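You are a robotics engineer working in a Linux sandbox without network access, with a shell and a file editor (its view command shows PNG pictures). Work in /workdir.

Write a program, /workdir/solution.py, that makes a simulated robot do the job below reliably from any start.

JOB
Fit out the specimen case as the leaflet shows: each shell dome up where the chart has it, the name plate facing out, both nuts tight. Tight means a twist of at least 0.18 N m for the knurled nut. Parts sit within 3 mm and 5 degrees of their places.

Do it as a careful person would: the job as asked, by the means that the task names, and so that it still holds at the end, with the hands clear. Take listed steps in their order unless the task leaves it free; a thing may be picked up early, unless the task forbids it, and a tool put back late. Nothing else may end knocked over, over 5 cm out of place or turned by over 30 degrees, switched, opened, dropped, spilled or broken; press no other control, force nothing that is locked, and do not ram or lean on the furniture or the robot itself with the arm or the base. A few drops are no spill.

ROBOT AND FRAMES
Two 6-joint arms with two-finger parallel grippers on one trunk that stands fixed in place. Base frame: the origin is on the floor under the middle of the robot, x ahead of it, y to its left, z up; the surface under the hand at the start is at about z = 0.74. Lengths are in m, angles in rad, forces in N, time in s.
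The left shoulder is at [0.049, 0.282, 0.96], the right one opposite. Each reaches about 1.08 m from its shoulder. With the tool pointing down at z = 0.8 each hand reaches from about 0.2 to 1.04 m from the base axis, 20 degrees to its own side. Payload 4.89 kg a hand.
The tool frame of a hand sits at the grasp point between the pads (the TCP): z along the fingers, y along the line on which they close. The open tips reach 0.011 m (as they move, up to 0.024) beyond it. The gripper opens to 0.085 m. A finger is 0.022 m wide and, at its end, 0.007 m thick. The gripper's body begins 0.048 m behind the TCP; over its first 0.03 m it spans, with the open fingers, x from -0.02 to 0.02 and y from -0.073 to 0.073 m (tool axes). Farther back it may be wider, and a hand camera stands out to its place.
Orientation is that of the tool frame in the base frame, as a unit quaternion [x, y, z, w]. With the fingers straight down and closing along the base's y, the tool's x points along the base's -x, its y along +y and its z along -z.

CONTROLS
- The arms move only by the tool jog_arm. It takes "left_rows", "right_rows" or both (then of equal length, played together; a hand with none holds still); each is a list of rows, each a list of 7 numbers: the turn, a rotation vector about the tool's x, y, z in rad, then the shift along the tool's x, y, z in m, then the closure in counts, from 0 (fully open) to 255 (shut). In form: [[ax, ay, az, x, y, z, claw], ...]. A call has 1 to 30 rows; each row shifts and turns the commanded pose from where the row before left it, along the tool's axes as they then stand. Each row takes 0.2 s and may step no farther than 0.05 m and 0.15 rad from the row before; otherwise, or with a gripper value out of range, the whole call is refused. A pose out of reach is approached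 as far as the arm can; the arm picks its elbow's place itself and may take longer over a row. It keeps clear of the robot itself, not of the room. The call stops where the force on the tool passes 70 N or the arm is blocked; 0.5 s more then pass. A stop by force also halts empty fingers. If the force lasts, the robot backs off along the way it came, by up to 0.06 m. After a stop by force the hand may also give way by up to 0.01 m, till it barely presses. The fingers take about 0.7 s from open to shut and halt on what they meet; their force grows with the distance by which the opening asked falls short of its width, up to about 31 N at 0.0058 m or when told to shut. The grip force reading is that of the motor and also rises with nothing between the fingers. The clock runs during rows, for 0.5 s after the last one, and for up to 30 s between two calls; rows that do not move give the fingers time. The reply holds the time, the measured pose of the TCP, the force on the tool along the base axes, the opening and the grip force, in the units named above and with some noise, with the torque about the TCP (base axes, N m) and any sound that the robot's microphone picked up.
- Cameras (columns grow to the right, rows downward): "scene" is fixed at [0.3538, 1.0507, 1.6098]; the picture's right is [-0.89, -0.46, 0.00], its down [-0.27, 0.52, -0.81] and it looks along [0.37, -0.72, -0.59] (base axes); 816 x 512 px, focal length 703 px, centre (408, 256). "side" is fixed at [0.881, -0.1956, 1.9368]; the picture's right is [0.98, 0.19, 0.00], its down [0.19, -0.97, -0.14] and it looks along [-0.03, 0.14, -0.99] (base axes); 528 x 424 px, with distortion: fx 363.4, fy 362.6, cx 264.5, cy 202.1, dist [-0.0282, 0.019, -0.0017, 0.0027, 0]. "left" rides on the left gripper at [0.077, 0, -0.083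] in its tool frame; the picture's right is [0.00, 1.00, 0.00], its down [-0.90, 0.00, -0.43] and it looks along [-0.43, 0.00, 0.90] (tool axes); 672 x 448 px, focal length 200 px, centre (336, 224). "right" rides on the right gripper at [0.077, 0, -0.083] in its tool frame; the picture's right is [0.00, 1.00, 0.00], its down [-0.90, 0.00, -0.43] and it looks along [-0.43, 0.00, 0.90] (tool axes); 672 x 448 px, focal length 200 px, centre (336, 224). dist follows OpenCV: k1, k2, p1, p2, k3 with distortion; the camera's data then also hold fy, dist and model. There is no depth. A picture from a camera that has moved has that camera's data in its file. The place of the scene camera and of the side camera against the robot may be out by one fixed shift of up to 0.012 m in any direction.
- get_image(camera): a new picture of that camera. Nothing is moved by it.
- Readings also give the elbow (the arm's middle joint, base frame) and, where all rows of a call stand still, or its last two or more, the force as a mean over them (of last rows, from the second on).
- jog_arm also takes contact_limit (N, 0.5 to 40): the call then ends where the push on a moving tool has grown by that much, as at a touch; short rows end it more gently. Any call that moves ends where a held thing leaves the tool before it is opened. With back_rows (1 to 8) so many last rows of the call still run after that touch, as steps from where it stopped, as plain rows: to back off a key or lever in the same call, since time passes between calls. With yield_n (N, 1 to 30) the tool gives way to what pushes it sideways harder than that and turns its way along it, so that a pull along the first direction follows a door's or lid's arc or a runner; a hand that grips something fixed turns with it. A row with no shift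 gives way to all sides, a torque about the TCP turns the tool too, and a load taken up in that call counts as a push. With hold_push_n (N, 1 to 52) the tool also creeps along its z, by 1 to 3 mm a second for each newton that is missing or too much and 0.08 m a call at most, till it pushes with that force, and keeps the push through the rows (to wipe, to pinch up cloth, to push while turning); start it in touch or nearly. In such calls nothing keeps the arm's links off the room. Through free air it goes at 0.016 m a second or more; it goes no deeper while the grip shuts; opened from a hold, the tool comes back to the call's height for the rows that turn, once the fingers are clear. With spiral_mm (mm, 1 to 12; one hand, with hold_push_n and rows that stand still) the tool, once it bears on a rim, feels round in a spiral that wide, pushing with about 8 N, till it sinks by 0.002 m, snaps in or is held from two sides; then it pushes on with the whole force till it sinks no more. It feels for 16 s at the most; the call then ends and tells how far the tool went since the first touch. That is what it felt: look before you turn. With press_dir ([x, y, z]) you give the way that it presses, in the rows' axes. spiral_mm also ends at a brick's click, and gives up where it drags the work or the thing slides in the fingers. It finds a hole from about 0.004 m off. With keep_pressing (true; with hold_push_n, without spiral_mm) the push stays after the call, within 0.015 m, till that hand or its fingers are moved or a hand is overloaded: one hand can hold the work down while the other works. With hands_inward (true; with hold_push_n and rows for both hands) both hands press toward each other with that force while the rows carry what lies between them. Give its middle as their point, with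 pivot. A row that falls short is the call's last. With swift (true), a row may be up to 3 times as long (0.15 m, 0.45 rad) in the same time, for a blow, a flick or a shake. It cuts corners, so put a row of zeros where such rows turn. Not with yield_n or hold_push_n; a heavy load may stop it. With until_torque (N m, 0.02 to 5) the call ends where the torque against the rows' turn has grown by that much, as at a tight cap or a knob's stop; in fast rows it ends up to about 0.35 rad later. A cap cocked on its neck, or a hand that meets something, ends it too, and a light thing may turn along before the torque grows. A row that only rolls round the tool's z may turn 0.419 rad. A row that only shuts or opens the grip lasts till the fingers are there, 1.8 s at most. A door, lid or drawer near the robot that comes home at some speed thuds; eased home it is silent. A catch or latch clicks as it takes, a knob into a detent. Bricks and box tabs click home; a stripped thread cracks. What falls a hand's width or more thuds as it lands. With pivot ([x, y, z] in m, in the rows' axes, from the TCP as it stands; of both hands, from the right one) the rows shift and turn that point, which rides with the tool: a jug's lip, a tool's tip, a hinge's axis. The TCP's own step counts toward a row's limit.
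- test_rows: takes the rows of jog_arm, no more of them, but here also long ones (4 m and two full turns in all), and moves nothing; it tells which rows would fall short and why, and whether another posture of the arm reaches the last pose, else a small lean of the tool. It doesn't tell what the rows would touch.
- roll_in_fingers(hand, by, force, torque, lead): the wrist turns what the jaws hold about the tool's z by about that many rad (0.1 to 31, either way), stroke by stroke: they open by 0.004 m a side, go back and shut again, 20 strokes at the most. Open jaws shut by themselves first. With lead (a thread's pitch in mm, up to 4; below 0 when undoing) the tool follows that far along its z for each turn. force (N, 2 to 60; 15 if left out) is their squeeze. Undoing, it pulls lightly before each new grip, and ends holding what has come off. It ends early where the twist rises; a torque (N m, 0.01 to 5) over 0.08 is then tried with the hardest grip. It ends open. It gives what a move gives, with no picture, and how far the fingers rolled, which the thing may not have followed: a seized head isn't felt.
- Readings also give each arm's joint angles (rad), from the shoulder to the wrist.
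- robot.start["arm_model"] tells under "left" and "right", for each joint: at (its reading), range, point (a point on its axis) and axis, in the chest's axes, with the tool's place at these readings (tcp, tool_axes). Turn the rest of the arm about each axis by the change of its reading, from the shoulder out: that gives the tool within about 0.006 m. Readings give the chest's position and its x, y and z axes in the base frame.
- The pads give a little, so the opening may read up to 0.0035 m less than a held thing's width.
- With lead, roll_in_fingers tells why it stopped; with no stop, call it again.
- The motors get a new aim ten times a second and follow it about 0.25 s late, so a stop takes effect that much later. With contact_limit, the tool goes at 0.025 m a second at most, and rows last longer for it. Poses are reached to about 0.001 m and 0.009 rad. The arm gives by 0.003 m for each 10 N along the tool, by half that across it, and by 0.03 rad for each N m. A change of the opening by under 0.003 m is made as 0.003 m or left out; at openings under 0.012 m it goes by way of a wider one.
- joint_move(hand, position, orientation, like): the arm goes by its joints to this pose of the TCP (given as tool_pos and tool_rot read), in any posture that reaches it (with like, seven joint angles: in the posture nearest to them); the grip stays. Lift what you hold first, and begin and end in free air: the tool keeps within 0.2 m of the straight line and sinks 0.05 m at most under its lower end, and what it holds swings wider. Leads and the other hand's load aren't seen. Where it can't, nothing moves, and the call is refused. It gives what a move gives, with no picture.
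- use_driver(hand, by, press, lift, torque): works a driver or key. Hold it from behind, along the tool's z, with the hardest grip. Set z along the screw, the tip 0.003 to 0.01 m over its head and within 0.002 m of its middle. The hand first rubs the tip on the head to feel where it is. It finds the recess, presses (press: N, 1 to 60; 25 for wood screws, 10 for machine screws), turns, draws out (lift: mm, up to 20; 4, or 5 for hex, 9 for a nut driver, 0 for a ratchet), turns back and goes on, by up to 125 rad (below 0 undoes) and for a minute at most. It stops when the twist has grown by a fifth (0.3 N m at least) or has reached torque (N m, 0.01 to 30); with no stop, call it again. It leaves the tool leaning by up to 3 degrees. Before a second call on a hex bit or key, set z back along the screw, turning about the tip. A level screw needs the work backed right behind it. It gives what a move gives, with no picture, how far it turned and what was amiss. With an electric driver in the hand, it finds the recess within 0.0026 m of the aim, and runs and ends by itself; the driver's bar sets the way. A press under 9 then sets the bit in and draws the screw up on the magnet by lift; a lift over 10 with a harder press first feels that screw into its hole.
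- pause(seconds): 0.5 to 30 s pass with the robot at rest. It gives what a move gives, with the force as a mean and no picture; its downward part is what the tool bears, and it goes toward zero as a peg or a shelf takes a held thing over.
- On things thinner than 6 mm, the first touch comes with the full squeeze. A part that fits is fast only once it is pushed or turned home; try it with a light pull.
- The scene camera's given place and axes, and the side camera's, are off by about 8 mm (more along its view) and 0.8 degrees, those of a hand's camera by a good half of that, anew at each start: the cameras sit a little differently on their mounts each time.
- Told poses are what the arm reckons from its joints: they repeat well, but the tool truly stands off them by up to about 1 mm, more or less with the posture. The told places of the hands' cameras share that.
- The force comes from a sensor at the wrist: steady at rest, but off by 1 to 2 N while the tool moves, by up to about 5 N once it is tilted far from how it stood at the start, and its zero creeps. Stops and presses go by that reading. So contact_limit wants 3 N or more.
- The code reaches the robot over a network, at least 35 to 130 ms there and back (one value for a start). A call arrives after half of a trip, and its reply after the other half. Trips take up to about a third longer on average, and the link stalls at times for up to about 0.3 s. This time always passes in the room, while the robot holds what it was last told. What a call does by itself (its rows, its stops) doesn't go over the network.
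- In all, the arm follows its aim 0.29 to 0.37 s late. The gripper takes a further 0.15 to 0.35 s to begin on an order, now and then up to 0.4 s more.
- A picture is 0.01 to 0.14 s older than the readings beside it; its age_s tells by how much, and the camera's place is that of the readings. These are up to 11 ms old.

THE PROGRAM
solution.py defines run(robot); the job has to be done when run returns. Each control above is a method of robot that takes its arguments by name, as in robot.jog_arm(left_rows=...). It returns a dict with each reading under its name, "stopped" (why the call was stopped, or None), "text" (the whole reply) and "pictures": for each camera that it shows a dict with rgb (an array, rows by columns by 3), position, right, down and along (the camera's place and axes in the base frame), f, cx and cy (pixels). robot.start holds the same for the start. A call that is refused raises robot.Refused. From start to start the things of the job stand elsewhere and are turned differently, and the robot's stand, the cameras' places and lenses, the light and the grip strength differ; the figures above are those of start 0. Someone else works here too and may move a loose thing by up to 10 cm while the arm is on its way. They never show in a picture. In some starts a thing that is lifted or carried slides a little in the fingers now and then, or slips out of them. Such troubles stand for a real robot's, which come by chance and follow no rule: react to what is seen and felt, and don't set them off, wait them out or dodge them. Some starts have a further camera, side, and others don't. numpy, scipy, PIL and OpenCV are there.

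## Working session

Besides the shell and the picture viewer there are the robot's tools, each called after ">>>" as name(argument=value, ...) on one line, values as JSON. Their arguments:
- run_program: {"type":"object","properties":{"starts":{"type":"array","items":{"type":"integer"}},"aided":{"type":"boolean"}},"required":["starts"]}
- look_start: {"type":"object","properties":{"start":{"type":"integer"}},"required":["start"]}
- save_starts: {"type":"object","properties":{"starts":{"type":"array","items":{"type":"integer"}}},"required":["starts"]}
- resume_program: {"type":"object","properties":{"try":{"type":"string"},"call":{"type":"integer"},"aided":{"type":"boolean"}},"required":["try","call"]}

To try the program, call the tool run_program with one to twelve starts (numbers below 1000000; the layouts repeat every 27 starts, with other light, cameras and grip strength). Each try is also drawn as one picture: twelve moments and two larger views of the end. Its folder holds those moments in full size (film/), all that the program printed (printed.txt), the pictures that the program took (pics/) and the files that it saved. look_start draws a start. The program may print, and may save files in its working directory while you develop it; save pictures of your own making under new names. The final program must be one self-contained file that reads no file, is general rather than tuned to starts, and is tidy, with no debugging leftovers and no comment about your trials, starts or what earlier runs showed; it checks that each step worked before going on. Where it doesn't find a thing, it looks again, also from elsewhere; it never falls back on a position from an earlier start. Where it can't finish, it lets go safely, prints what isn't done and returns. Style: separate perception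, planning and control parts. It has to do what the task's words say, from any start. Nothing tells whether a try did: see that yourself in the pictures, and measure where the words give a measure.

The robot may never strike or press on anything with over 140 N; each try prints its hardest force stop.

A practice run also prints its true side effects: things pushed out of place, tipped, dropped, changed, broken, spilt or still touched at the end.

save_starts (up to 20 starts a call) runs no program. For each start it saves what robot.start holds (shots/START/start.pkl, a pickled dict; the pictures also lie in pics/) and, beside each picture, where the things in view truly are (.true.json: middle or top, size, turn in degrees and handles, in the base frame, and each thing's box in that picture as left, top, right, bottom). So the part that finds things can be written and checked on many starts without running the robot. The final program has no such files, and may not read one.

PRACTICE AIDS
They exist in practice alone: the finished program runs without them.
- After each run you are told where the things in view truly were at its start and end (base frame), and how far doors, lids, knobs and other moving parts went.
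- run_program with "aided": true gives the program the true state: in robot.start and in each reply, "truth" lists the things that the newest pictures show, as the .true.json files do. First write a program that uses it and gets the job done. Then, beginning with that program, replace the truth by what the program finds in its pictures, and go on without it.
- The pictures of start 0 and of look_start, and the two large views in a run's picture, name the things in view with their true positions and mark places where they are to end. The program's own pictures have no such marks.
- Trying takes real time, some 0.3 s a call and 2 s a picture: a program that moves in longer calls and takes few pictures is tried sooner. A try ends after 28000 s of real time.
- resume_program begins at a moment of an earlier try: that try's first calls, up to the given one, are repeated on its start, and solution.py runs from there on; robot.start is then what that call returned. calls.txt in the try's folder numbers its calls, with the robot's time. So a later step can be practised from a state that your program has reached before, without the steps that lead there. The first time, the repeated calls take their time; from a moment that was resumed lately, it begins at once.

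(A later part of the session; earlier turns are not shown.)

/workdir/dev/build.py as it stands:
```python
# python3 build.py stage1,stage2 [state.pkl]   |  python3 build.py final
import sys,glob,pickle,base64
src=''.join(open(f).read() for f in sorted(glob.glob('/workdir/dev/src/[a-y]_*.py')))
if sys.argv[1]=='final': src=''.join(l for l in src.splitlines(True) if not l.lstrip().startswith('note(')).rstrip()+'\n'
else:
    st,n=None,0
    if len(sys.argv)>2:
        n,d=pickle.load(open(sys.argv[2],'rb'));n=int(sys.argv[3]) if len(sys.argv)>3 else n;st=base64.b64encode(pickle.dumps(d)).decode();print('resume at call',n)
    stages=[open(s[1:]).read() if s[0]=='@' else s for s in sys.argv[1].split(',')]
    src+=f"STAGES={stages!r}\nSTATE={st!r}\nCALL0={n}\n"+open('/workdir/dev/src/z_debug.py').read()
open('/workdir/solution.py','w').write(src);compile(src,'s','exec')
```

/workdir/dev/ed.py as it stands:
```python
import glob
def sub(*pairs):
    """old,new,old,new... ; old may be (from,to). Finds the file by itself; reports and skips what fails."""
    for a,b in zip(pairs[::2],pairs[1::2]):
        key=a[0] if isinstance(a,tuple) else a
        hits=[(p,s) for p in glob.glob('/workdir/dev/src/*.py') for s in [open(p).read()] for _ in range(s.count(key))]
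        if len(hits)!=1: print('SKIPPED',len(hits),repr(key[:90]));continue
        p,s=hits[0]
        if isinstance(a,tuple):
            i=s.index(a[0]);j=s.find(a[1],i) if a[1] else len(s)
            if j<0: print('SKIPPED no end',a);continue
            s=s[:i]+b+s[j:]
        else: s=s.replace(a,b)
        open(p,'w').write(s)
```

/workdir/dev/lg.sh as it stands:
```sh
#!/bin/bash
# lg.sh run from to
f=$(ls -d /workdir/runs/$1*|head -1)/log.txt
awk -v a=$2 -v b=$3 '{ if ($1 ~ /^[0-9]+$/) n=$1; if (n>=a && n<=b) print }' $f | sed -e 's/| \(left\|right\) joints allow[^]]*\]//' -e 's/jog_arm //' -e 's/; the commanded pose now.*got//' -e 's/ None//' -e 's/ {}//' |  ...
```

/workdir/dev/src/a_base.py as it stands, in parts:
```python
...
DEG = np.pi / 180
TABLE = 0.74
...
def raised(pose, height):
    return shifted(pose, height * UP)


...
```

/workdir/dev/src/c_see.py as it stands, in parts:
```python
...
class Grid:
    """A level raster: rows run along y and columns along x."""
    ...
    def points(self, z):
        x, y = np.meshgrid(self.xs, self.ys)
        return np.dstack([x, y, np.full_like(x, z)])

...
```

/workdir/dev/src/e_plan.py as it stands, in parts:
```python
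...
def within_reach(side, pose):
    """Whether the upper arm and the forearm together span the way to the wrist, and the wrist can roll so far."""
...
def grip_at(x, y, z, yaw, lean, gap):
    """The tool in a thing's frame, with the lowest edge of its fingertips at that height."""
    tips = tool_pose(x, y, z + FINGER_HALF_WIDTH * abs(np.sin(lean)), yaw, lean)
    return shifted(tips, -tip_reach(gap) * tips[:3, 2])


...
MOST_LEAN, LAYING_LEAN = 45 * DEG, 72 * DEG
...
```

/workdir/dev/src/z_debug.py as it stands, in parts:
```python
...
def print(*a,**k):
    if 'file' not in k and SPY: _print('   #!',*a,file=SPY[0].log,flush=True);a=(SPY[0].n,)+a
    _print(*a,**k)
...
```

```bash
cd /workdir/dev; cat > p3.py <<'E'
from ed import sub
sub('points = Grid((0.68, 0.3), (0.8, 0.52), 0.01).points(TABLE).reshape(-1, 3)','points = Grid((0.76, 0.3), (0.86, 0.5), 0.01).points(TABLE).reshape(-1, 3)')
E
python3 p3.py; python3 - <<'E'
from off import *
for x in (.76,.8,.85):
    print([within_reach('left',raised(grip_at(x,y,TABLE,90*DEG,-LAYING_LEAN,.03),.06)) for y in (.3,.4,.49)])
E
./lg.sh 034_start7 95 100 210; ./lg.sh 034_start8 297 302 210; python3 build.py :; cp -r src src_035
```

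```text
[np.True_, np.True_, np.True_]
[np.True_, np.True_, np.True_]
[np.True_, np.True_, np.True_]
95 left 15 {'contact_limit': 3} t 214.6 [0.6849, 0.5457, 0.77] [0.629, 0.677, -0.262, 0.28] F [0.9, -0.8, -1.0] M [0.01, 0.09, -0.06] gap 0.0491 0.0 
96 left 1 t 215.6 [0.685, 0.5455, 0.7713] [0.629, 0.677, -0.261, 0.28] F [1.2, -1.5, -2.1] M [-0.02, 0.12, -0.1] gap 0.0491 0.0 
97 left 1 t 217.2 [0.685, 0.5455, 0.7713] [0.629, 0.677, -0.261, 0.28] F [0.8, -1.9, -1.8] M [0.03, 0.09, -0.07] gap 0.0265 23.9 
98 left 28 t 223.6 [0.683, 0.5446, 0.8155] [0.119, 0.993, -0.001, 0.0] F [0.5, -0.3, -0.4] M [0.05, 0.07, -0.01] gap 0.0265 23.4 
99 left 28 t 226.8 [0.6808, 0.5435, 0.8156] [-0.381, 0.925, 0.0, 0.001] F [-0.6, -0.5, 0.7] M [0.08, -0.08, -0.01] gap 0.0 18.7 stopped in row 14 (left hand): the held thing left the tool; the commanded pose is
   #! spotted cowrie the left hand was stopped in row 14 (left hand): the held thing left the tool; the commanded pose is now the measured one
100 left 1 t 227.9 [0.681, 0.5433, 0.8155] [-0.38, 0.925, 0.0, 0.001] F [-0.4, -0.5, 0.2] M [0.08, -0.05, -0.01] gap 0.0 18.9 
297 left 15 {'contact_limit': 3} t 644.1 [0.6632, 0.3716, 0.7664] [0.001, 0.925, -0.001, 0.381] F [0.2, 1.0, 1.4] M [-0.06, 0.17, -0.08] gap 0.0452 0.0 
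298 left 1 t 645.0 [0.6631, 0.3716, 0.7664] [0.001, 0.925, -0.001, 0.381] F [0.3, 1.0, 1.6] M [-0.06, 0.21, -0.08] gap 0.0452 0.1 
299 left 1 t 646.3 [0.663, 0.3719, 0.7672] [0.001, 0.925, -0.001, 0.381] F [-0.2, 1.2, 1.5] M [-0.08, 0.14, -0.1] gap 0.0359 20.1 
300 left 28 t 652.6 [0.6766, 0.4121, 0.8152] [-0.587, 0.809, -0.001, 0.0] F [1.0, -0.4, -0.3] M [0.05, 0.12, 0.02] gap 0.0355 20.0 
301 left 20 t 655.9 [0.68, 0.4224, 0.8081] [-0.657, 0.659, -0.256, -0.259] F [1.1, 2.1, -0.6] M [-0.26, 0.11, -0.06] gap 0.0 16.4 stopped in row 14 (left hand): the held thing left the tool; the commanded pose 
   #! fan scallop the left hand was stopped in row 14 (left hand): the held thing left the tool; the commanded pose is now the measured one
302 left 1 t 656.9 [0.6799, 0.4223, 0.808] [-0.658, 0.659, -0.256, -0.26] F [1.2, 2.0, -0.4] M [-0.22, 0.12, -0.06] gap 0.0 16.1 
```

>>> run_program(starts=[200,201,202,203,204,205,206,207,208,209,210,211], aided=true)

```text
start 200: the program ran to its end; ended at 2015 s after 937 calls; force stops 0; side effects: none; picture: runs/035_start200/film.png
truly, at the start (base frame, m): specimen case middle [0.916, -0.016, 0.767], turned 93.0 degrees; long divider middle [0.826, -0.238, 0.761], turned 1.0 degrees; short divider middle [0.948, -0.341, 0.761], turned -89.0 degrees; short divider middle [0.906, -0.342, 0.761], turned -89.0 degrees; short divider middle [0.864, -0.342, 0.761], turned -89.0 degrees; short divider middle [0.822, -0.343, 0.761], turned -89.0 degrees; name plate middle [0.758, -0.344, 0.762], turned -89.0 degrees; fan scallop middle [0.964, 0.33, 0.746], turned -178.0 degrees; young paua middle [1.044, 0.223, 0.747], turned 127.0 degrees; rock mussel middle [0.644, 0.315, 0.747], turned 93.0 degrees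; ribbed cockle middle [0.662, 0.476, 0.748], turned -137.0 degrees; sea urchin middle [0.795, 0.448, 0.75], turned -55.0 degrees; spotted cowrie middle [0.667, 0.205, 0.75], turned -167.0 degrees; turban snail middle [0.872, 0.487, 0.752], turned 140.0 degrees; violet snail middle [0.734, 0.269, 0.75], turned 106.0 degrees; cushion star middle [0.837, 0.237, 0.746], turned 130.0 degrees
truly, at the end (base frame, m): specimen case middle [0.917, -0.016, 0.767], turned 93.0 degrees; long divider middle [0.913, -0.017, 0.761], turned 93.0 degrees; short divider middle [0.917, -0.114, 0.761], turned 3.0 degrees; short divider middle [0.914, -0.049, 0.761], turned 2.0 degrees; short divider middle [0.912, 0.016, 0.761], turned 3.0 degrees; short divider middle [0.909, 0.081, 0.761], turned 3.0 degrees; name plate middle [0.995, -0.012, 0.762], turned 93.0 degrees; fan scallop middle [0.884, -0.148, 0.754], turned 135.0 degrees; young paua middle [0.882, -0.083, 0.755], turned 180.0 degrees; rock mussel middle [0.879, -0.019, 0.755], turned 92.0 degrees; ribbed cockle middle [0.845, 0.508, 0.747], turned 115.0 degrees; sea urchin middle [0.874, 0.112, 0.758], turned -101.0 degrees; spotted cowrie middle [0.955, -0.145, 0.757], turned -178.0 degrees; turban snail middle [0.872, 0.487, 0.752], turned 140.0 degrees; violet snail middle [0.949, -0.015, 0.758], turned 60.0 degrees; cushion star middle [0.945, 0.05, 0.754], turned 177.0 degrees
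27 case: the right hand was stopped in row 5 (right hand): the held thing left the tool; the commanded pose is now the measured one
233 placing the young paua: the left hand was stopped in row 4 (left hand): the held thing left the tool; the commanded pose is now the measured one
325 placing the ribbed cockle: the left hand was stopped in row 6 (left hand): the held thing left the tool; the commanded pose is now the measured one
364 placing the ribbed cockle: the hand met something beside the ribbed cockle
402 placing the turban snail: the turban snail is not where it was
424 placing the turban snail: the turban snail is not where it was
483 placing the ribbed cockle: the hand met something beside the ribbed cockle
497 placing the ribbed cockle: the hand met something beside the ribbed cockle
519 placing the turban snail: the turban snail is not where it was
539 placing the turban snail: the turban snail wasn't found
553 placing the ribbed cockle: the hand met something beside the ribbed cockle
567 placing the ribbed cockle: the hand met something beside the ribbed cockle
589 placing the turban snail: the turban snail is not where it was
611 placing the turban snail: the turban snail is not where it was
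613 FAILED ['placing the ribbed cockle', 'placing the turban snail']
656 checking the ribbed cockle: the hand met something beside the ribbed cockle
670 checking the ribbed cockle: the hand met something beside the ribbed cockle
696 checking the turban snail: the turban snail is not where it was
718 checking the turban snail: the turban snail is not where it was
738 checking the ribbed cockle: the hand met something beside the ribbed cockle
752 checking the ribbed cockle: the hand met something beside the ribbed cockle
774 checking the turban snail: the turban snail is not where it was
794 checking the turban snail: the turban snail wasn't found
808 checking the ribbed cockle: the hand met something beside the ribbed cockle
822 checking the ribbed cockle: the hand met something beside the ribbed cockle
842 checking the turban snail: the turban snail wasn't found
864 checking the turban snail: the turban snail is not where it was
866 FAILED ['checking the ribbed cockle', 'checking the turban snail']

start 201: the program ran to its end; ended at 1493 s after 585 calls; force stops 0; side effects: none; picture: runs/035_start201/film.png
truly, at the start (base frame, m): specimen case middle [0.931, -0.067, 0.767], turned -86.0 degrees; long divider middle [0.822, -0.289, 0.761], turned 0.0 degrees; short divider middle [0.941, -0.395, 0.761], turned -90.0 degrees; short divider middle [0.899, -0.395, 0.761], turned -90.0 degrees; short divider middle [0.857, -0.394, 0.761], turned -90.0 degrees; short divider middle [0.815, -0.394, 0.761], turned -90.0 degrees; name plate middle [0.751, -0.394, 0.762], turned -90.0 degrees; fan scallop middle [0.807, 0.208, 0.746], turned -122.0 degrees; young paua middle [0.949, 0.39, 0.747], turned 9.0 degrees; rock mussel middle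 [0.707, 0.386, 0.747], turned 58.0 degrees; ribbed cockle middle [0.674, 0.202, 0.748], turned -15.0 degrees; sea urchin middle [0.83, 0.367, 0.75], turned -138.0 degrees; spotted cowrie middle [0.665, 0.316, 0.75], turned 104.0 degrees; turban snail middle [0.859, 0.497, 0.752], turned 67.0 degrees; violet snail middle [0.992, 0.328, 0.75], turned 34.0 degrees; cushion star middle [0.999, 0.236, 0.746], turned -130.0 degrees
truly, at the end (base frame, m): specimen case middle [0.929, -0.067, 0.767], turned -82.0 degrees; long divider middle [0.932, -0.067, 0.761], turned 98.0 degrees; short divider middle [0.945, -0.163, 0.761], turned 8.0 degrees; short divider middle [0.936, -0.099, 0.761], turned 8.0 degrees; short divider middle [0.928, -0.035, 0.761], turned 8.0 degrees; short divider middle [0.918, 0.03, 0.761], turned 8.0 degrees; name plate middle [0.851, -0.078, 0.762], turned -82.0 degrees; fan scallop middle [0.95, 0.068, 0.754], turned -64.0 degrees; young paua middle [0.961, 0.003, 0.755], turned 6.0 degrees; rock mussel middle [0.967, -0.062, 0.755], turned 98.0 degrees; ribbed cockle middle [0.976, -0.126, 0.756], turned 43.0 degrees; sea urchin middle [0.985, -0.191, 0.758], turned -103.0 degrees; spotted cowrie middle [0.878, 0.058, 0.757], turned -173.0 degrees; turban snail middle [0.889, -0.007, 0.76], turned 124.0 degrees; violet snail middle [0.898, -0.071, 0.758], turned 92.0 degrees; cushion star middle [0.908, -0.138, 0.754], turned -69.0 degrees
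255 placing the spotted cowrie: the left hand was stopped in row 8 (left hand): the held thing left the tool; the commanded pose is now the measured one
361 placing the young paua: the left hand missed its grip
373 placing the young paua: the left hand was stopped in row 3 (left hand): the held thing left the tool; the commanded pose is now the measured one
408 placing the young paua: the left hand missed its grip
504 lid: the right hand was stopped in row 4 (right hand): the held thing left the tool; the commanded pose is now the measured one

start 202: the program ran to its end; ended at 1425 s after 575 calls; force stops 0; side effects: none; picture: runs/035_start202/film.png
truly, at the start (base frame, m): specimen case middle [0.93, -0.078, 0.767], turned -86.0 degrees; long divider middle [0.831, -0.358, 0.761], turned 16.0 degrees; short divider middle [0.976, -0.426, 0.761], turned -74.0 degrees; short divider middle [0.935, -0.437, 0.761], turned -74.0 degrees; short divider middle [0.895, -0.449, 0.761], turned -74.0 degrees; short divider middle [0.854, -0.46, 0.761], turned -74.0 degrees; name plate middle [0.793, -0.478, 0.762], turned -74.0 degrees; fan scallop middle [0.832, 0.284, 0.746], turned 76.0 degrees; young paua middle [0.704, 0.291, 0.747], turned -165.0 degrees; rock mussel middle [0.802, 0.206, 0.747], turned -40.0 degrees; ribbed cockle middle [0.922, 0.179, 0.748], turned -106.0 degrees; sea urchin middle [0.882, 0.353, 0.75], turned 166.0 degrees; spotted cowrie middle [0.795, 0.371, 0.75], turned -114.0 degrees; turban snail middle [0.787, 0.436, 0.752], turned 36.0 degrees; violet snail middle [1.013, 0.232, 0.75], turned -3.0 degrees; cushion star middle [0.663, 0.141, 0.746], turned 52.0 degrees
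truly, at the end (base frame, m): specimen case middle [0.929, -0.079, 0.767], turned -84.0 degrees; long divider middle [0.932, -0.078, 0.761], turned 96.0 degrees; short divider middle [0.942, -0.175, 0.761], turned 6.0 degrees; short divider middle [0.935, -0.11, 0.761], turned 6.0 degrees; short divider middle [0.928, -0.046, 0.761], turned 6.0 degrees; short divider middle [0.922, 0.018, 0.761], turned 6.0 degrees; name plate middle [0.851, -0.087, 0.762], turned -84.0 degrees; fan scallop middle [0.953, 0.056, 0.754], turned 131.0 degrees; young paua middle [0.961, -0.009, 0.755], turned -175.0 degrees; rock mussel middle [0.967, -0.075, 0.755], turned -84.0 degrees; ribbed cockle middle [0.974, -0.139, 0.756], turned -51.0 degrees; sea urchin middle [0.98, -0.204, 0.758], turned -139.0 degrees; spotted cowrie middle [0.883, 0.048, 0.757], turned -170.0 degrees; turban snail middle [0.89, -0.016, 0.76], turned 32.0 degrees; violet snail middle [0.897, -0.081, 0.758], turned 52.0 degrees; cushion star middle [0.902, -0.145, 0.754], turned 109.0 degrees
180 placing the wedge clam: the left hand missed its grip
191 placing the wedge clam: the left hand missed its grip
346 placing the young paua: the left hand was stopped in row 3 (left hand): the held thing left the tool; the commanded pose is now the measured one
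371 placing the young paua: the left hand was stopped in row 3 (left hand): the held thing left the tool; the commanded pose is now the measured one

start 203: the program ran to its end; ended at 1726 s after 808 calls; force stops 0; side effects: none; picture: runs/035_start203/film.png
truly, at the start (base frame, m): specimen case middle [0.929, -0.063, 0.767], turned -91.0 degrees; long divider middle [0.85, -0.332, 0.761], turned -9.0 degrees; short divider middle [0.953, -0.454, 0.761], turned -99.0 degrees; short divider middle [0.912, -0.448, 0.761], turned -99.0 degrees; short divider middle [0.87, -0.441, 0.761], turned -99.0 degrees; short divider middle [0.829, -0.435, 0.761], turned -99.0 degrees; name plate middle [0.765, -0.426, 0.762], turned -99.0 degrees; fan scallop middle [0.993, 0.184, 0.746], turned -82.0 degrees; young paua middle [0.735, 0.24, 0.747], turned -175.0 degrees; rock mussel middle [0.753, 0.304, 0.747], turned -23.0 degrees; ribbed cockle middle [0.965, 0.355, 0.748], turned 55.0 degrees; sea urchin middle [0.781, 0.365, 0.75], turned -123.0 degrees; spotted cowrie middle [0.935, 0.256, 0.75], turned -53.0 degrees; turban snail middle [0.691, 0.154, 0.752], turned -160.0 degrees; violet snail middle [0.668, 0.305, 0.75], turned 167.0 degrees; cushion star middle [0.879, 0.458, 0.746], turned 58.0 degrees
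truly, at the end (base frame, m): specimen case middle [0.925, -0.062, 0.767], turned -99.0 degrees; long divider middle [0.929, -0.062, 0.761], turned 81.0 degrees; short divider middle [0.913, -0.158, 0.761], turned -9.0 degrees; short divider middle [0.923, -0.094, 0.761], turned -9.0 degrees; short divider middle [0.933, -0.03, 0.761], turned -9.0 degrees; short divider middle [0.945, 0.034, 0.761], turned -9.0 degrees; name plate middle [0.847, -0.049, 0.762], turned -99.0 degrees; fan scallop middle [0.985, 0.061, 0.754], turned -41.0 degrees; young paua middle [0.974, -0.005, 0.755], turned 165.0 degrees; rock mussel middle [0.963, -0.069, 0.755], turned -99.0 degrees; ribbed cockle middle [0.953, -0.132, 0.756], turned 95.0 degrees; sea urchin middle [0.941, -0.196, 0.758], turned -83.0 degrees; spotted cowrie middle [0.914, 0.073, 0.757], turned -9.0 degrees; turban snail middle [0.903, 0.007, 0.76], turned -120.0 degrees; violet snail middle [0.893, -0.056, 0.758], turned -154.0 degrees; cushion star middle [0.883, -0.118, 0.754], turned 94.0 degrees
341 placing the young paua: the left hand was stopped in row 3 (left hand): the held thing left the tool; the commanded pose is now the measured one
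373 placing the young paua: the left hand was stopped in row 3 (left hand): the held thing left the tool; the commanded pose is now the measured one
427 placing the young paua: the left hand missed its grip
439 placing the young paua: the left hand missed its grip
451 placing the young paua: the left hand was stopped in row 3 (left hand): the held thing left the tool; the commanded pose is now the measured one
483 placing the young paua: the left hand was stopped in row 3 (left hand): the held thing left the tool; the commanded pose is now the measured one
486 FAILED ['placing the young paua']
572 checking the young paua: the left hand was stopped in row 3 (left hand): the held thing left the tool; the commanded pose is now the measured one
604 checking the young paua: the left hand was stopped in row 3 (left hand): the held thing left the tool; the commanded pose is now the measured one
638 checking the young paua: the left hand was stopped in row 3 (left hand): the held thing left the tool; the commanded pose is now the measured one
667 checking the young paua: the left hand was stopped in row 3 (left hand): the held thing left the tool; the commanded pose is now the measured one

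start 204: the program ran to its end; ended at 1491 s after 609 calls; force stops 0; side effects: none; picture: runs/035_start204/film.png
truly, at the start (base frame, m): specimen case middle [0.909, -0.149, 0.767], turned -90.0 degrees; long divider middle [0.839, -0.454, 0.761], turned 16.0 degrees; short divider middle [0.983, -0.521, 0.761], turned -74.0 degrees; short divider middle [0.943, -0.533, 0.761], turned -74.0 degrees; short divider middle [0.903, -0.545, 0.761], turned -74.0 degrees; short divider middle [0.863, -0.557, 0.761], turned -74.0 degrees; name plate middle [0.801, -0.575, 0.762], turned -74.0 degrees; fan scallop middle [0.896, 0.257, 0.746], turned -79.0 degrees; young paua middle [0.748, 0.218, 0.747], turned 76.0 degrees; rock mussel middle [0.965, 0.264, 0.747], turned 97.0 degrees; ribbed cockle middle [0.815, 0.38, 0.748], turned 56.0 degrees; sea urchin middle [0.954, 0.143, 0.75], turned -148.0 degrees; spotted cowrie middle [0.956, 0.363, 0.75], turned 40.0 degrees; turban snail middle [1.027, 0.368, 0.752], turned -102.0 degrees; violet snail middle [0.855, 0.083, 0.75], turned 20.0 degrees; cushion star middle [0.672, 0.117, 0.746], turned -122.0 degrees
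truly, at the end (base frame, m): specimen case middle [0.909, -0.149, 0.767], turned -91.0 degrees; long divider middle [0.912, -0.149, 0.761], turned 90.0 degrees; short divider middle [0.911, -0.247, 0.761], turned -1.0 degrees; short divider middle [0.912, -0.182, 0.761], turned -1.0 degrees; short divider middle [0.912, -0.117, 0.761], turned 0.0 degrees; short divider middle [0.913, -0.052, 0.761], turned -1.0 degrees; name plate middle [0.83, -0.149, 0.762], turned -90.0 degrees; fan scallop middle [0.948, -0.019, 0.754], turned -165.0 degrees; young paua middle [0.948, -0.085, 0.755], turned -3.0 degrees; rock mussel middle [0.947, -0.15, 0.755], turned 88.0 degrees; ribbed cockle middle [0.947, -0.214, 0.756], turned 7.0 degrees; sea urchin middle [0.947, -0.279, 0.758], turned 165.0 degrees; spotted cowrie middle [0.879, -0.02, 0.757], turned -1.0 degrees; turban snail middle [0.879, -0.085, 0.76], turned -150.0 degrees; violet snail middle [0.877, -0.15, 0.758], turned -30.0 degrees; cushion star middle [0.876, -0.217, 0.754], turned -77.0 degrees
388 placing the young paua: the left hand was stopped in row 4 (left hand): the held thing left the tool; the commanded pose is now the measured one
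416 placing the young paua: the left hand missed its grip
425 placing the fan scallop: the left hand was stopped in row 19 (left hand): the held thing left the tool; the commanded pose is now the measured one

start 205: the program ran to its end; ended at 1603 s after 649 calls; force stops 0; side effects: none; picture: runs/035_start205/film.png
truly, at the start (base frame, m): specimen case middle [0.927, -0.065, 0.767], turned -95.0 degrees; long divider middle [0.82, -0.337, 0.761], turned 2.0 degrees; short divider middle [0.944, -0.437, 0.761], turned -88.0 degrees; short divider middle [0.902, -0.439, 0.761], turned -88.0 degrees; short divider middle [0.86, -0.44, 0.761], turned -88.0 degrees; short divider middle [0.818, -0.442, 0.761], turned -88.0 degrees; name plate middle [0.754, -0.444, 0.762], turned -88.0 degrees; fan scallop middle [0.701, 0.142, 0.746], turned -103.0 degrees; young paua middle [0.862, 0.237, 0.747], turned -32.0 degrees; rock mussel middle [0.703, 0.263, 0.747], turned 54.0 degrees; ribbed cockle middle [0.657, 0.201, 0.748], turned 177.0 degrees; sea urchin middle [0.672, 0.334, 0.75], turned 19.0 degrees; spotted cowrie middle [0.64, 0.273, 0.75], turned 110.0 degrees; turban snail middle [0.619, 0.124, 0.752], turned -162.0 degrees; violet snail middle [0.801, 0.377, 0.75], turned 56.0 degrees; cushion star middle [0.786, 0.258, 0.746], turned -81.0 degrees
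truly, at the end (base frame, m): specimen case middle [0.927, -0.065, 0.767], turned -96.0 degrees; long divider middle [0.931, -0.065, 0.761], turned 84.0 degrees; short divider middle [0.921, -0.162, 0.761], turned -6.0 degrees; short divider middle [0.927, -0.097, 0.761], turned -6.0 degrees; short divider middle [0.934, -0.033, 0.761], turned -6.0 degrees; short divider middle [0.941, 0.032, 0.761], turned -6.0 degrees; name plate middle [0.849, -0.057, 0.762], turned -96.0 degrees; fan scallop middle [0.978, 0.06, 0.754], turned -60.0 degrees; young paua middle [0.849, 0.209, 0.747], turned -57.0 degrees; rock mussel middle [0.967, -0.07, 0.755], turned 85.0 degrees; ribbed cockle middle [0.96, -0.134, 0.756], turned -140.0 degrees; sea urchin middle [0.954, -0.199, 0.758], turned 11.0 degrees; spotted cowrie middle [0.909, 0.067, 0.757], turned 173.0 degrees; turban snail middle [0.904, 0.003, 0.76], turned -119.0 degrees; violet snail middle [0.896, -0.063, 0.758], turned 99.0 degrees; cushion star middle [0.891, -0.128, 0.754], turned -46.0 degrees
273 placing the spotted cowrie: the left hand was stopped in row 5 (left hand): the held thing left the tool; the commanded pose is now the measured one
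384 placing the young paua: the left hand missed its grip
396 placing the young paua: the left hand missed its grip
423 placing the young paua: the left hand missed its grip
435 placing the young paua: the left hand missed its grip
447 placing the young paua: the left hand missed its grip
459 placing the young paua: the left hand missed its grip
461 FAILED ['placing the young paua']
511 checking the young paua: the left hand missed its grip
523 checking the young paua: the left hand missed its grip
537 checking the young paua: the left hand missed its grip
549 checking the young paua: the left hand missed its grip
561 checking the young paua: the left hand missed its grip
573 checking the young paua: the left hand missed its grip
575 FAILED ['checking the young paua']

start 206: the program ran to its end; ended at 1496 s after 569 calls; force stops 0; side effects: none; picture: runs/035_start206/film.png
truly, at the start (base frame, m): specimen case middle [0.932, -0.119, 0.767], turned -90.0 degrees; long divider middle [0.83, -0.361, 0.761], turned -9.0 degrees; short divider middle [0.932, -0.484, 0.761], turned -99.0 degrees; short divider middle [0.89, -0.477, 0.761], turned -99.0 degrees; short divider middle [0.849, -0.47, 0.761], turned -99.0 degrees; short divider middle [0.807, -0.463, 0.761], turned -99.0 degrees; name plate middle [0.744, -0.453, 0.762], turned -99.0 degrees; fan scallop middle [0.68, 0.153, 0.746], turned -100.0 degrees; young paua middle [0.788, 0.146, 0.747], turned 135.0 degrees; rock mussel middle [0.861, 0.29, 0.747], turned -57.0 degrees; ribbed cockle middle [0.815, 0.374, 0.748], turned -87.0 degrees; sea urchin middle [0.959, 0.426, 0.75], turned -27.0 degrees; spotted cowrie middle [0.981, 0.314, 0.75], turned -80.0 degrees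; turban snail middle [0.761, 0.211, 0.752], turned -100.0 degrees; violet snail middle [0.667, 0.253, 0.75], turned -25.0 degrees; cushion star middle [0.933, 0.192, 0.746], turned 103.0 degrees
truly, at the end (base frame, m): specimen case middle [0.93, -0.118, 0.767], turned -90.0 degrees; long divider middle [0.933, -0.118, 0.761], turned 90.0 degrees; short divider middle [0.933, -0.215, 0.761], turned 0.0 degrees; short divider middle [0.932, -0.15, 0.761], turned 0.0 degrees; short divider middle [0.933, -0.086, 0.761], turned 0.0 degrees; short divider middle [0.933, -0.021, 0.761], turned 0.0 degrees; name plate middle [0.852, -0.117, 0.762], turned -90.0 degrees; fan scallop middle [0.969, 0.011, 0.754], turned -52.0 degrees; young paua middle [0.969, -0.054, 0.755], turned 176.0 degrees; rock mussel middle [0.969, -0.119, 0.755], turned -90.0 degrees; ribbed cockle middle [0.969, -0.182, 0.756], turned -38.0 degrees; sea urchin middle [0.969, -0.249, 0.758], turned 22.0 degrees; spotted cowrie middle [0.898, 0.012, 0.757], turned -1.0 degrees; turban snail middle [0.898, -0.052, 0.76], turned -121.0 degrees; violet snail middle [0.899, -0.118, 0.758], turned 26.0 degrees; cushion star middle [0.895, -0.182, 0.754], turned 139.0 degrees
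106 short divider 2: the right hand was stopped in row 9 (right hand): the held thing left the tool; the commanded pose is now the measured one
204 placing the wedge clam: the left hand was stopped in row 5 (left hand): the held thing left the tool; the commanded pose is now the measured one
272 placing the turban snail: the left hand was stopped in row 5 (left hand): the held thing left the tool; the commanded pose is now the measured one
363 placing the ribbed cockle: the left hand missed its grip

start 207: the program ran to its end; ended at 1848 s after 816 calls; force stops 1, the hardest at 70 N; side effects: none; picture: runs/035_start207/film.png
truly, at the start (base frame, m): specimen case middle [0.914, -0.042, 0.767], turned -84.0 degrees; long divider middle [0.831, -0.283, 0.761], turned -8.0 degrees; short divider middle [0.937, -0.403, 0.761], turned -98.0 degrees; short divider middle [0.895, -0.397, 0.761], turned -98.0 degrees; short divider middle [0.853, -0.392, 0.761], turned -98.0 degrees; short divider middle [0.812, -0.386, 0.761], turned -98.0 degrees; name plate middle [0.748, -0.378, 0.762], turned -98.0 degrees; fan scallop middle [0.766, 0.354, 0.746], turned -164.0 degrees; young paua middle [0.951, 0.43, 0.747], turned 112.0 degrees; rock mussel middle [0.771, 0.27, 0.747], turned 81.0 degrees; ribbed cockle middle [0.87, 0.23, 0.748], turned 81.0 degrees; sea urchin middle [0.653, 0.208, 0.75], turned 150.0 degrees; spotted cowrie middle [0.742, 0.182, 0.75], turned 12.0 degrees; turban snail middle [0.646, 0.451, 0.752], turned 130.0 degrees; violet snail middle [0.872, 0.358, 0.75], turned -79.0 degrees; cushion star middle [0.978, 0.24, 0.746], turned -99.0 degrees
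truly, at the end (base frame, m): specimen case middle [0.912, -0.042, 0.767], turned -84.0 degrees; long divider middle [0.916, -0.041, 0.761], turned 96.0 degrees; short divider middle [0.926, -0.138, 0.761], turned 6.0 degrees; short divider middle [0.919, -0.074, 0.761], turned 6.0 degrees; short divider middle [0.912, -0.009, 0.761], turned 6.0 degrees; short divider middle [0.905, 0.056, 0.761], turned 6.0 degrees; name plate middle [0.834, -0.05, 0.762], turned -84.0 degrees; fan scallop middle [0.937, 0.091, 0.754], turned 153.0 degrees; young paua middle [0.772, 0.215, 0.747], turned 145.0 degrees; rock mussel middle [0.951, -0.038, 0.755], turned 95.0 degrees; ribbed cockle middle [0.957, -0.102, 0.756], turned 38.0 degrees; sea urchin middle [0.966, -0.167, 0.758], turned 107.0 degrees; spotted cowrie middle [0.866, 0.084, 0.757], turned 6.0 degrees; turban snail middle [0.874, 0.02, 0.76], turned 86.0 degrees; violet snail middle [0.88, -0.045, 0.758], turned -122.0 degrees; cushion star middle [0.889, -0.111, 0.754], turned -71.0 degrees
313 placing the young paua: the left hand missed its grip
325 placing the young paua: the left hand missed its grip
381 placing the young paua: the left hand missed its grip
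399 placing the young paua: the left hand missed its grip
420 placing the young paua: the left hand was stopped in row 3 (left hand): the held thing left the tool; the commanded pose is now the measured one
510 placing the young paua: the left hand was stopped in row 3 (left hand): the held thing left the tool; the commanded pose is now the measured one
513 FAILED ['placing the young paua']
579 checking the young paua: the left hand missed its grip
591 checking the young paua: the left hand missed its grip
628 checking the young paua: the left hand was stopped in row 2 (left hand): the force on the tool passed its limit at 70 N (the readings are from after the stop); the commanded pose is now the measured one
647 checking the young paua: the left hand missed its grip
668 checking the young paua: the left hand was stopped in row 3 (left hand): the held thing left the tool; the commanded pose is now the measured one
700 checking the young paua: the left hand was stopped in row 3 (left hand): the held thing left the tool; the commanded pose is now the measured one
703 FAILED ['checking the young paua']
712 lid: the right hand was stopped in row 4 (right hand): the held thing left the tool; the commanded pose is now the measured one
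770 second nut: the right hand was stopped in row 6 (right hand): the held thing left the tool; the commanded pose is now the measured one

start 208: the program ran to its end; ended at 2008 s after 877 calls; force stops 1, the hardest at 70 N; side effects: none; picture: runs/035_start208/film.png
truly, at the start (base frame, m): specimen case middle [0.936, -0.078, 0.767], turned -89.0 degrees; long divider middle [0.808, -0.339, 0.761], turned -10.0 degrees; short divider middle [0.909, -0.462, 0.761], turned -100.0 degrees; short divider middle [0.868, -0.455, 0.761], turned -100.0 degrees; short divider middle [0.826, -0.448, 0.761], turned -100.0 degrees; short divider middle [0.785, -0.441, 0.761], turned -100.0 degrees; name plate middle [0.722, -0.43, 0.762], turned -100.0 degrees; fan scallop middle [0.834, 0.335, 0.746], turned 107.0 degrees; young paua middle [0.831, 0.183, 0.747], turned -56.0 degrees; rock mussel middle [0.671, 0.214, 0.747], turned 148.0 degrees; ribbed cockle middle [0.969, 0.267, 0.748], turned -96.0 degrees; sea urchin middle [0.922, 0.171, 0.75], turned -70.0 degrees; spotted cowrie middle [0.683, 0.14, 0.75], turned -89.0 degrees; turban snail middle [0.657, 0.282, 0.752], turned -120.0 degrees; violet snail middle [0.736, 0.208, 0.75], turned 160.0 degrees; cushion star middle [0.833, 0.27, 0.746], turned 23.0 degrees
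truly, at the end (base frame, m): specimen case middle [0.935, -0.079, 0.767], turned -89.0 degrees; long divider middle [0.938, -0.079, 0.761], turned 91.0 degrees; short divider middle [0.94, -0.176, 0.761], turned 1.0 degrees; short divider middle [0.939, -0.111, 0.761], turned 1.0 degrees; short divider middle [0.938, -0.047, 0.761], turned 1.0 degrees; short divider middle [0.936, 0.019, 0.761], turned 1.0 degrees; name plate middle [0.857, -0.081, 0.77], turned -89.0 degrees; fan scallop middle [0.971, 0.053, 0.754], turned 157.0 degrees; young paua middle [0.974, -0.013, 0.755], turned 0.0 degrees; rock mussel middle [0.973, -0.078, 0.755], turned 91.0 degrees; ribbed cockle middle [0.976, -0.143, 0.756], turned -47.0 degrees; sea urchin middle [0.976, -0.208, 0.758], turned -19.0 degrees; spotted cowrie middle [0.901, 0.05, 0.757], turned 1.0 degrees; turban snail middle [0.901, -0.014, 0.76], turned -135.0 degrees; violet snail middle [0.902, -0.08, 0.758], turned -149.0 degrees; cushion star middle [0.905, -0.143, 0.754], turned 42.0 degrees
68 long divider: the right hand was stopped in row 16 (right hand): the held thing left the tool; the commanded pose is now the measured one
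86 long divider: the right hand missed its grip
209 placing the wedge clam: the left hand missed its grip
220 placing the wedge clam: the left hand missed its grip
399 placing the young paua: the left hand was stopped in row 1 (left hand): the held thing left the tool; the commanded pose is now the measured one
538 name plate: the name plate didn't go into its holder
633 name plate: the name plate didn't go into its holder
728 name plate: the name plate didn't go into its holder
745 name plate: the fingers met a part from above
759 name plate: the fingers met a part from above
773 name plate: the fingers met a part from above
775 FAILED ['name plate']

start 209: the program ran to its end; ended at 1802 s after 761 calls; force stops 1, the hardest at 70 N; side effects: none; picture: runs/035_start209/film.png
truly, at the start (base frame, m): specimen case middle [0.914, -0.041, 0.767], turned -86.0 degrees; long divider middle [0.832, -0.27, 0.761], turned -2.0 degrees; short divider middle [0.949, -0.379, 0.761], turned -92.0 degrees; short divider middle [0.907, -0.377, 0.761], turned -92.0 degrees; short divider middle [0.865, -0.376, 0.761], turned -92.0 degrees; short divider middle [0.823, -0.375, 0.761], turned -92.0 degrees; name plate middle [0.759, -0.373, 0.762], turned -92.0 degrees; fan scallop middle [0.942, 0.215, 0.746], turned -131.0 degrees; young paua middle [0.769, 0.256, 0.747], turned 2.0 degrees; rock mussel middle [1.071, 0.461, 0.747], turned 57.0 degrees; ribbed cockle middle [0.7, 0.315, 0.748], turned -10.0 degrees; sea urchin middle [0.684, 0.42, 0.75], turned 178.0 degrees; spotted cowrie middle [0.781, 0.18, 0.75], turned -85.0 degrees; turban snail middle [0.713, 0.201, 0.752], turned -3.0 degrees; violet snail middle [0.658, 0.253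, 0.75], turned 58.0 degrees; cushion star middle [0.639, 0.353, 0.746], turned 20.0 degrees
truly, at the end (base frame, m): specimen case middle [0.914, -0.041, 0.767], turned -87.0 degrees; long divider middle [0.917, -0.04, 0.761], turned 93.0 degrees; short divider middle [0.923, -0.137, 0.761], turned 3.0 degrees; short divider middle [0.919, -0.072, 0.761], turned 3.0 degrees; short divider middle [0.916, -0.008, 0.761], turned 3.0 degrees; short divider middle [0.912, 0.057, 0.761], turned 3.0 degrees; name plate middle [0.836, -0.045, 0.762], turned -87.0 degrees; fan scallop middle [0.945, 0.09, 0.754], turned -176.0 degrees; young paua middle [0.704, 0.182, 0.747], turned -29.0 degrees; rock mussel middle [0.953, -0.038, 0.755], turned 93.0 degrees; ribbed cockle middle [0.956, -0.103, 0.756], turned 124.0 degrees; sea urchin middle [0.96, -0.168, 0.758], turned 132.0 degrees; spotted cowrie middle [0.874, 0.087, 0.757], turned 4.0 degrees; turban snail middle [0.878, 0.022, 0.76], turned -48.0 degrees; violet snail middle [0.881, -0.043, 0.758], turned 12.0 degrees; cushion star middle [0.887, -0.109, 0.754], turned -28.0 degrees
286 placing the ribbed cockle: the left hand was stopped in row 10 (left hand): the held thing left the tool; the commanded pose is now the measured one
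453 placing the young paua: the left hand was stopped in row 3 (left hand): the held thing left the tool; the commanded pose is now the measured one
589 checking the young paua: the right hand missed its grip
604 checking the young paua: the right hand missed its grip
618 checking the young paua: the right hand missed its grip
631 checking the young paua: the right hand missed its grip
650 checking the young paua: the right hand missed its grip
665 checking the young paua: the right hand missed its grip
667 FAILED ['checking the young paua']
675 lid: the right hand was stopped in row 1 (right hand): the held thing left the tool; the commanded pose is now the measured one

start 210: the program ran to its end; ended at 1372 s after 508 calls; force stops 0; side effects: none; picture: runs/035_start210/film.png
truly, at the start (base frame, m): specimen case middle [0.911, -0.058, 0.767], turned -95.0 degrees; long divider middle [0.83, -0.341, 0.761], turned -3.0 degrees; short divider middle [0.945, -0.451, 0.761], turned -93.0 degrees; short divider middle [0.903, -0.449, 0.761], turned -93.0 degrees; short divider middle [0.861, -0.447, 0.761], turned -93.0 degrees; short divider middle [0.819, -0.445, 0.761], turned -93.0 degrees; name plate middle [0.755, -0.442, 0.762], turned -93.0 degrees; fan scallop middle [0.64, 0.356, 0.746], turned -120.0 degrees; young paua middle [0.936, 0.419, 0.747], turned 163.0 degrees; rock mussel middle [0.961, 0.186, 0.747], turned -59.0 degrees; ribbed cockle middle [0.984, 0.329, 0.748], turned -173.0 degrees; sea urchin middle [0.902, 0.188, 0.75], turned 89.0 degrees; spotted cowrie middle [0.705, 0.221, 0.75], turned 52.0 degrees; turban snail middle [0.849, 0.243, 0.752], turned -71.0 degrees; violet snail middle [0.884,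 0.338, 0.75], turned -127.0 degrees; cushion star middle [0.737, 0.3, 0.746], turned 145.0 degrees
truly, at the end (base frame, m): specimen case middle [0.911, -0.059, 0.767], turned -95.0 degrees; long divider middle [0.914, -0.059, 0.761], turned 85.0 degrees; short divider middle [0.905, -0.156, 0.761], turned -5.0 degrees; short divider middle [0.911, -0.091, 0.761], turned -5.0 degrees; short divider middle [0.917, -0.027, 0.761], turned -5.0 degrees; short divider middle [0.923, 0.038, 0.761], turned -5.0 degrees; name plate middle [0.833, -0.052, 0.762], turned -96.0 degrees; fan scallop middle [0.961, 0.068, 0.754], turned -76.0 degrees; young paua middle [0.957, 0.003, 0.755], turned 172.0 degrees; rock mussel middle [0.951, -0.061, 0.755], turned -95.0 degrees; ribbed cockle middle [0.944, -0.126, 0.756], turned -122.0 degrees; sea urchin middle [0.938, -0.193, 0.758], turned 133.0 degrees; spotted cowrie middle [0.891, 0.073, 0.757], turned -5.0 degrees; turban snail middle [0.885, 0.009, 0.76], turned -28.0 degrees; violet snail middle [0.879, -0.055, 0.758], turned -84.0 degrees; cushion star middle [0.872, -0.119, 0.754], turned 109.0 degrees

start 211: the program ran to its end; ended at 1603 s after 686 calls; force stops 0; side effects: none; picture: runs/035_start211/film.png
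truly, at the start (base frame, m): specimen case middle [0.912, -0.004, 0.767], turned -95.0 degrees; long divider middle [0.838, -0.292, 0.761], turned -5.0 degrees; short divider middle [0.948, -0.408, 0.761], turned -95.0 degrees; short divider middle [0.907, -0.404, 0.761], turned -95.0 degrees; short divider middle [0.865, -0.4, 0.761], turned -95.0 degrees; short divider middle [0.823, -0.396, 0.761], turned -95.0 degrees; name plate middle [0.759, -0.391, 0.762], turned -95.0 degrees; fan scallop middle [0.944, 0.456, 0.746], turned -71.0 degrees; young paua middle [0.706, 0.182, 0.747], turned -22.0 degrees; rock mussel middle [0.693, 0.305, 0.747], turned -24.0 degrees; ribbed cockle middle [0.993, 0.264, 0.748], turned 180.0 degrees; sea urchin middle [0.787, 0.24, 0.75], turned 70.0 degrees; spotted cowrie middle [0.791, 0.323, 0.75], turned 16.0 degrees; turban snail middle [0.617, 0.255, 0.752], turned -2.0 degrees; violet snail middle [1.054, 0.274, 0.75], turned -147.0 degrees; cushion star middle [0.742, 0.477, 0.746], turned -84.0 degrees
truly, at the end (base frame, m): specimen case middle [0.911, -0.004, 0.767], turned -95.0 degrees; long divider middle [0.915, -0.005, 0.761], turned 85.0 degrees; short divider middle [0.906, -0.102, 0.761], turned -5.0 degrees; short divider middle [0.911, -0.037, 0.761], turned -5.0 degrees; short divider middle [0.917, 0.028, 0.761], turned -5.0 degrees; short divider middle [0.923, 0.092, 0.761], turned -5.0 degrees; name plate middle [0.833, 0.003, 0.762], turned -95.0 degrees; fan scallop middle [0.962, 0.121, 0.754], turned -125.0 degrees; young paua middle [0.957, 0.057, 0.755], turned -10.0 degrees; rock mussel middle [0.95, -0.008, 0.755], turned -95.0 degrees; ribbed cockle middle [0.944, -0.074, 0.756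], turned 134.0 degrees; sea urchin middle [0.939, -0.138, 0.758], turned 16.0 degrees; spotted cowrie middle [0.89, 0.127, 0.757], turned -6.0 degrees; turban snail middle [0.884, 0.064, 0.76], turned -56.0 degrees; violet snail middle [0.88, -0.003, 0.758], turned 159.0 degrees; cushion star middle [0.874, -0.068, 0.754], turned -46.0 degrees
307 placing the rock mussel: the left hand was stopped in row 27 (left hand): the held thing left the tool; the commanded pose is now the measured one
358 placing the young paua: the left hand was stopped in row 3 (left hand): the held thing left the tool; the commanded pose is now the measured one
400 placing the young paua: the left hand was stopped in row 3 (left hand): the held thing left the tool; the commanded pose is now the measured one
439 placing the young paua: the left hand was stopped in row 3 (left hand): the held thing left the tool; the commanded pose is now the measured one
462 placing the young paua: the left hand was stopped in row 3 (left hand): the held thing left the tool; the commanded pose is now the measured one
485 placing the young paua: the left hand missed its grip
500 placing the young paua: the left hand missed its grip
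502 FAILED ['placing the young paua']
561 checking the young paua: the left hand was stopped in row 8 (left hand): the held thing left the tool; the commanded pose is now the measured one
```

```bash
cd /workdir/dev
python3 check.py 035 final 2>&1 | cut -c1-330; for s in 200 201 202 203 204 205 206 207 208 209 210 211; do echo $s $(grep -E "# (dome|put|gap)|paua" ../runs/035_start$s/log.txt | grep -B1 -A4 -m1 "dome" | cut -c1-40| tr -d '\n#'); done
```

```text
200 scal 0.2 paua 1.0/-3 muss 1.4/-1 cock 462.0! tilt170 urch 2.0 cowr 0.4/-1 snaiT 572.2! snai 0.3 star 1.0
201 scal 1.4 paua 3.0/-2 muss 0.2/0 cock 0.1 urch 0.5 cowr 1.1/-1 snaiT 1.3 snai 1.4 star 3.1!
202 scal 1.6 paua 1.3/-1 muss 0.3/0 cock 0.4 urch 0.7 cowr 0.9/4 snaiT 1.5 snai 1.2 star 2.2
203 scal 1.1 paua 1.3/-6! muss 1.1/0 cock 0.1 urch 1.5 cowr 1.2/0 snaiT 0.8 snai 0.6 star 2.7
204 scal 1.4 paua 0.4/-2 muss 0.6/-1 cock 0.8 urch 1.4 cowr 1.4/0 snaiT 2.0 snai 1.3 star 3.2!
205 scal 1.3 paua 246.3/-51! muss 1.8/1 cock 1.2 urch 2.0 cowr 0.9/-1 snaiT 2.2 snai 1.8 star 3.3!
206 scal 1.1 paua 1.1/-4 muss 1.2/0 cock 1.2 urch 1.2 cowr 0.5/-1 snaiT 1.1 snai 1.6 star 2.5
207 scal 0.6 paua 254.6/-41! muss 0.5/-1 cock 0.5 urch 1.7 cowr 0.2/0 snaiT 1.1 snai 0.2 star 2.4
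208 name plate 1.1 tilt 18! scal 1.2 paua 1.6/-1 muss 0.6/0 cock 1.2 urch 0.2 cowr 0.9/0 snaiT 0.7 snai 0.8 star 1.9
209 scal 1.5 paua 290.4/-32! muss 0.6/0 cock 0.5 urch 0.4 cowr 0.9/1 snaiT 0.6 snai 1.0 star 2.4
210 scal 0.8 paua 1.9/-3 muss 2.1/0 cock 1.2 urch 1.2 cowr 0.9/0 snaiT 0.6 snai 1.0 star 1.9
211 scal 1.5 paua 1.8/-5 muss 0.6/0 cock 1.7 urch 1.3 cowr 1.1/-1 snaiT 0.8 snai 2.0 star 2.1
200 gap 33.60 dome 4.60 31.20 dome 1.18 30.40 ! placing the young paua: the left h sight young paua 0.02 (926.2 239.9 sight young paua 0.02 (927.0 241.5
201 gap 33.30 dome 3.91 28.30 dome -1.02 32.00 ! placing the young paua: the left h sight young paua 0.02 (950.6 387.6 gap 33.50
202 gap 33.50 dome 4.35 30.50 ! placing the young paua: the left h sight young paua 0.02 (702.8 295.2 sight young paua 0.02 (702.8 295.2 INSPECTED young paua 361 (702.8 295
203 gap 33.30 dome 3.91 30.10 ! placing the young paua: the left h sight young paua 0.02 (735.5 241.4 INSPECTED young paua 354 (735.5 241 attitude young paua (736.3 241.3 74
204 gap 33.50 dome 4.35 30.80 dome 0.81 29.60 ! placing the young paua: the left h sight young paua 0.02 (747.9 221.3 sight young paua 0.02 (747.9 221.3
205
206 gap 33.60 dome 4.60 30.30 put 4.34 30.00 sight young paua 0.02 (767.3 -38.5 DONE placing the young paua gap 35.10
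207 gap 33.60 dome 4.60 23.20 dome -3.49 33.30 dome 3.91 25.50 dome -2.52 31.90 put 3.67 31.60
208 gap 33.60 dome 4.60 26.00 dome -2.28 32.80 dome 3.05 30.00 put 3.65 29.60 sight young paua 0.02 (784.8 -34.8
209 gap 33.60 dome 4.60 29.60 ! placing the young paua: the left h sight young paua 0.02 (765.8 244.0 INSPECTED young paua 466 (765.8 244 attitude young paua (765.5 244.2 74
210 gap 33.70 dome 4.88 30.40 put 4.01 30.40 sight young paua 0.02 (756.2 11.8 7 gap 40.90 put 3.97 40.90
211 gap 33.60 dome 4.60 30.40 ! placing the young paua: the left h sight young paua 0.02 (705.8 181.5 INSPECTED young paua 371 (705.8 181 attitude young paua (710.7 172.5 75
```

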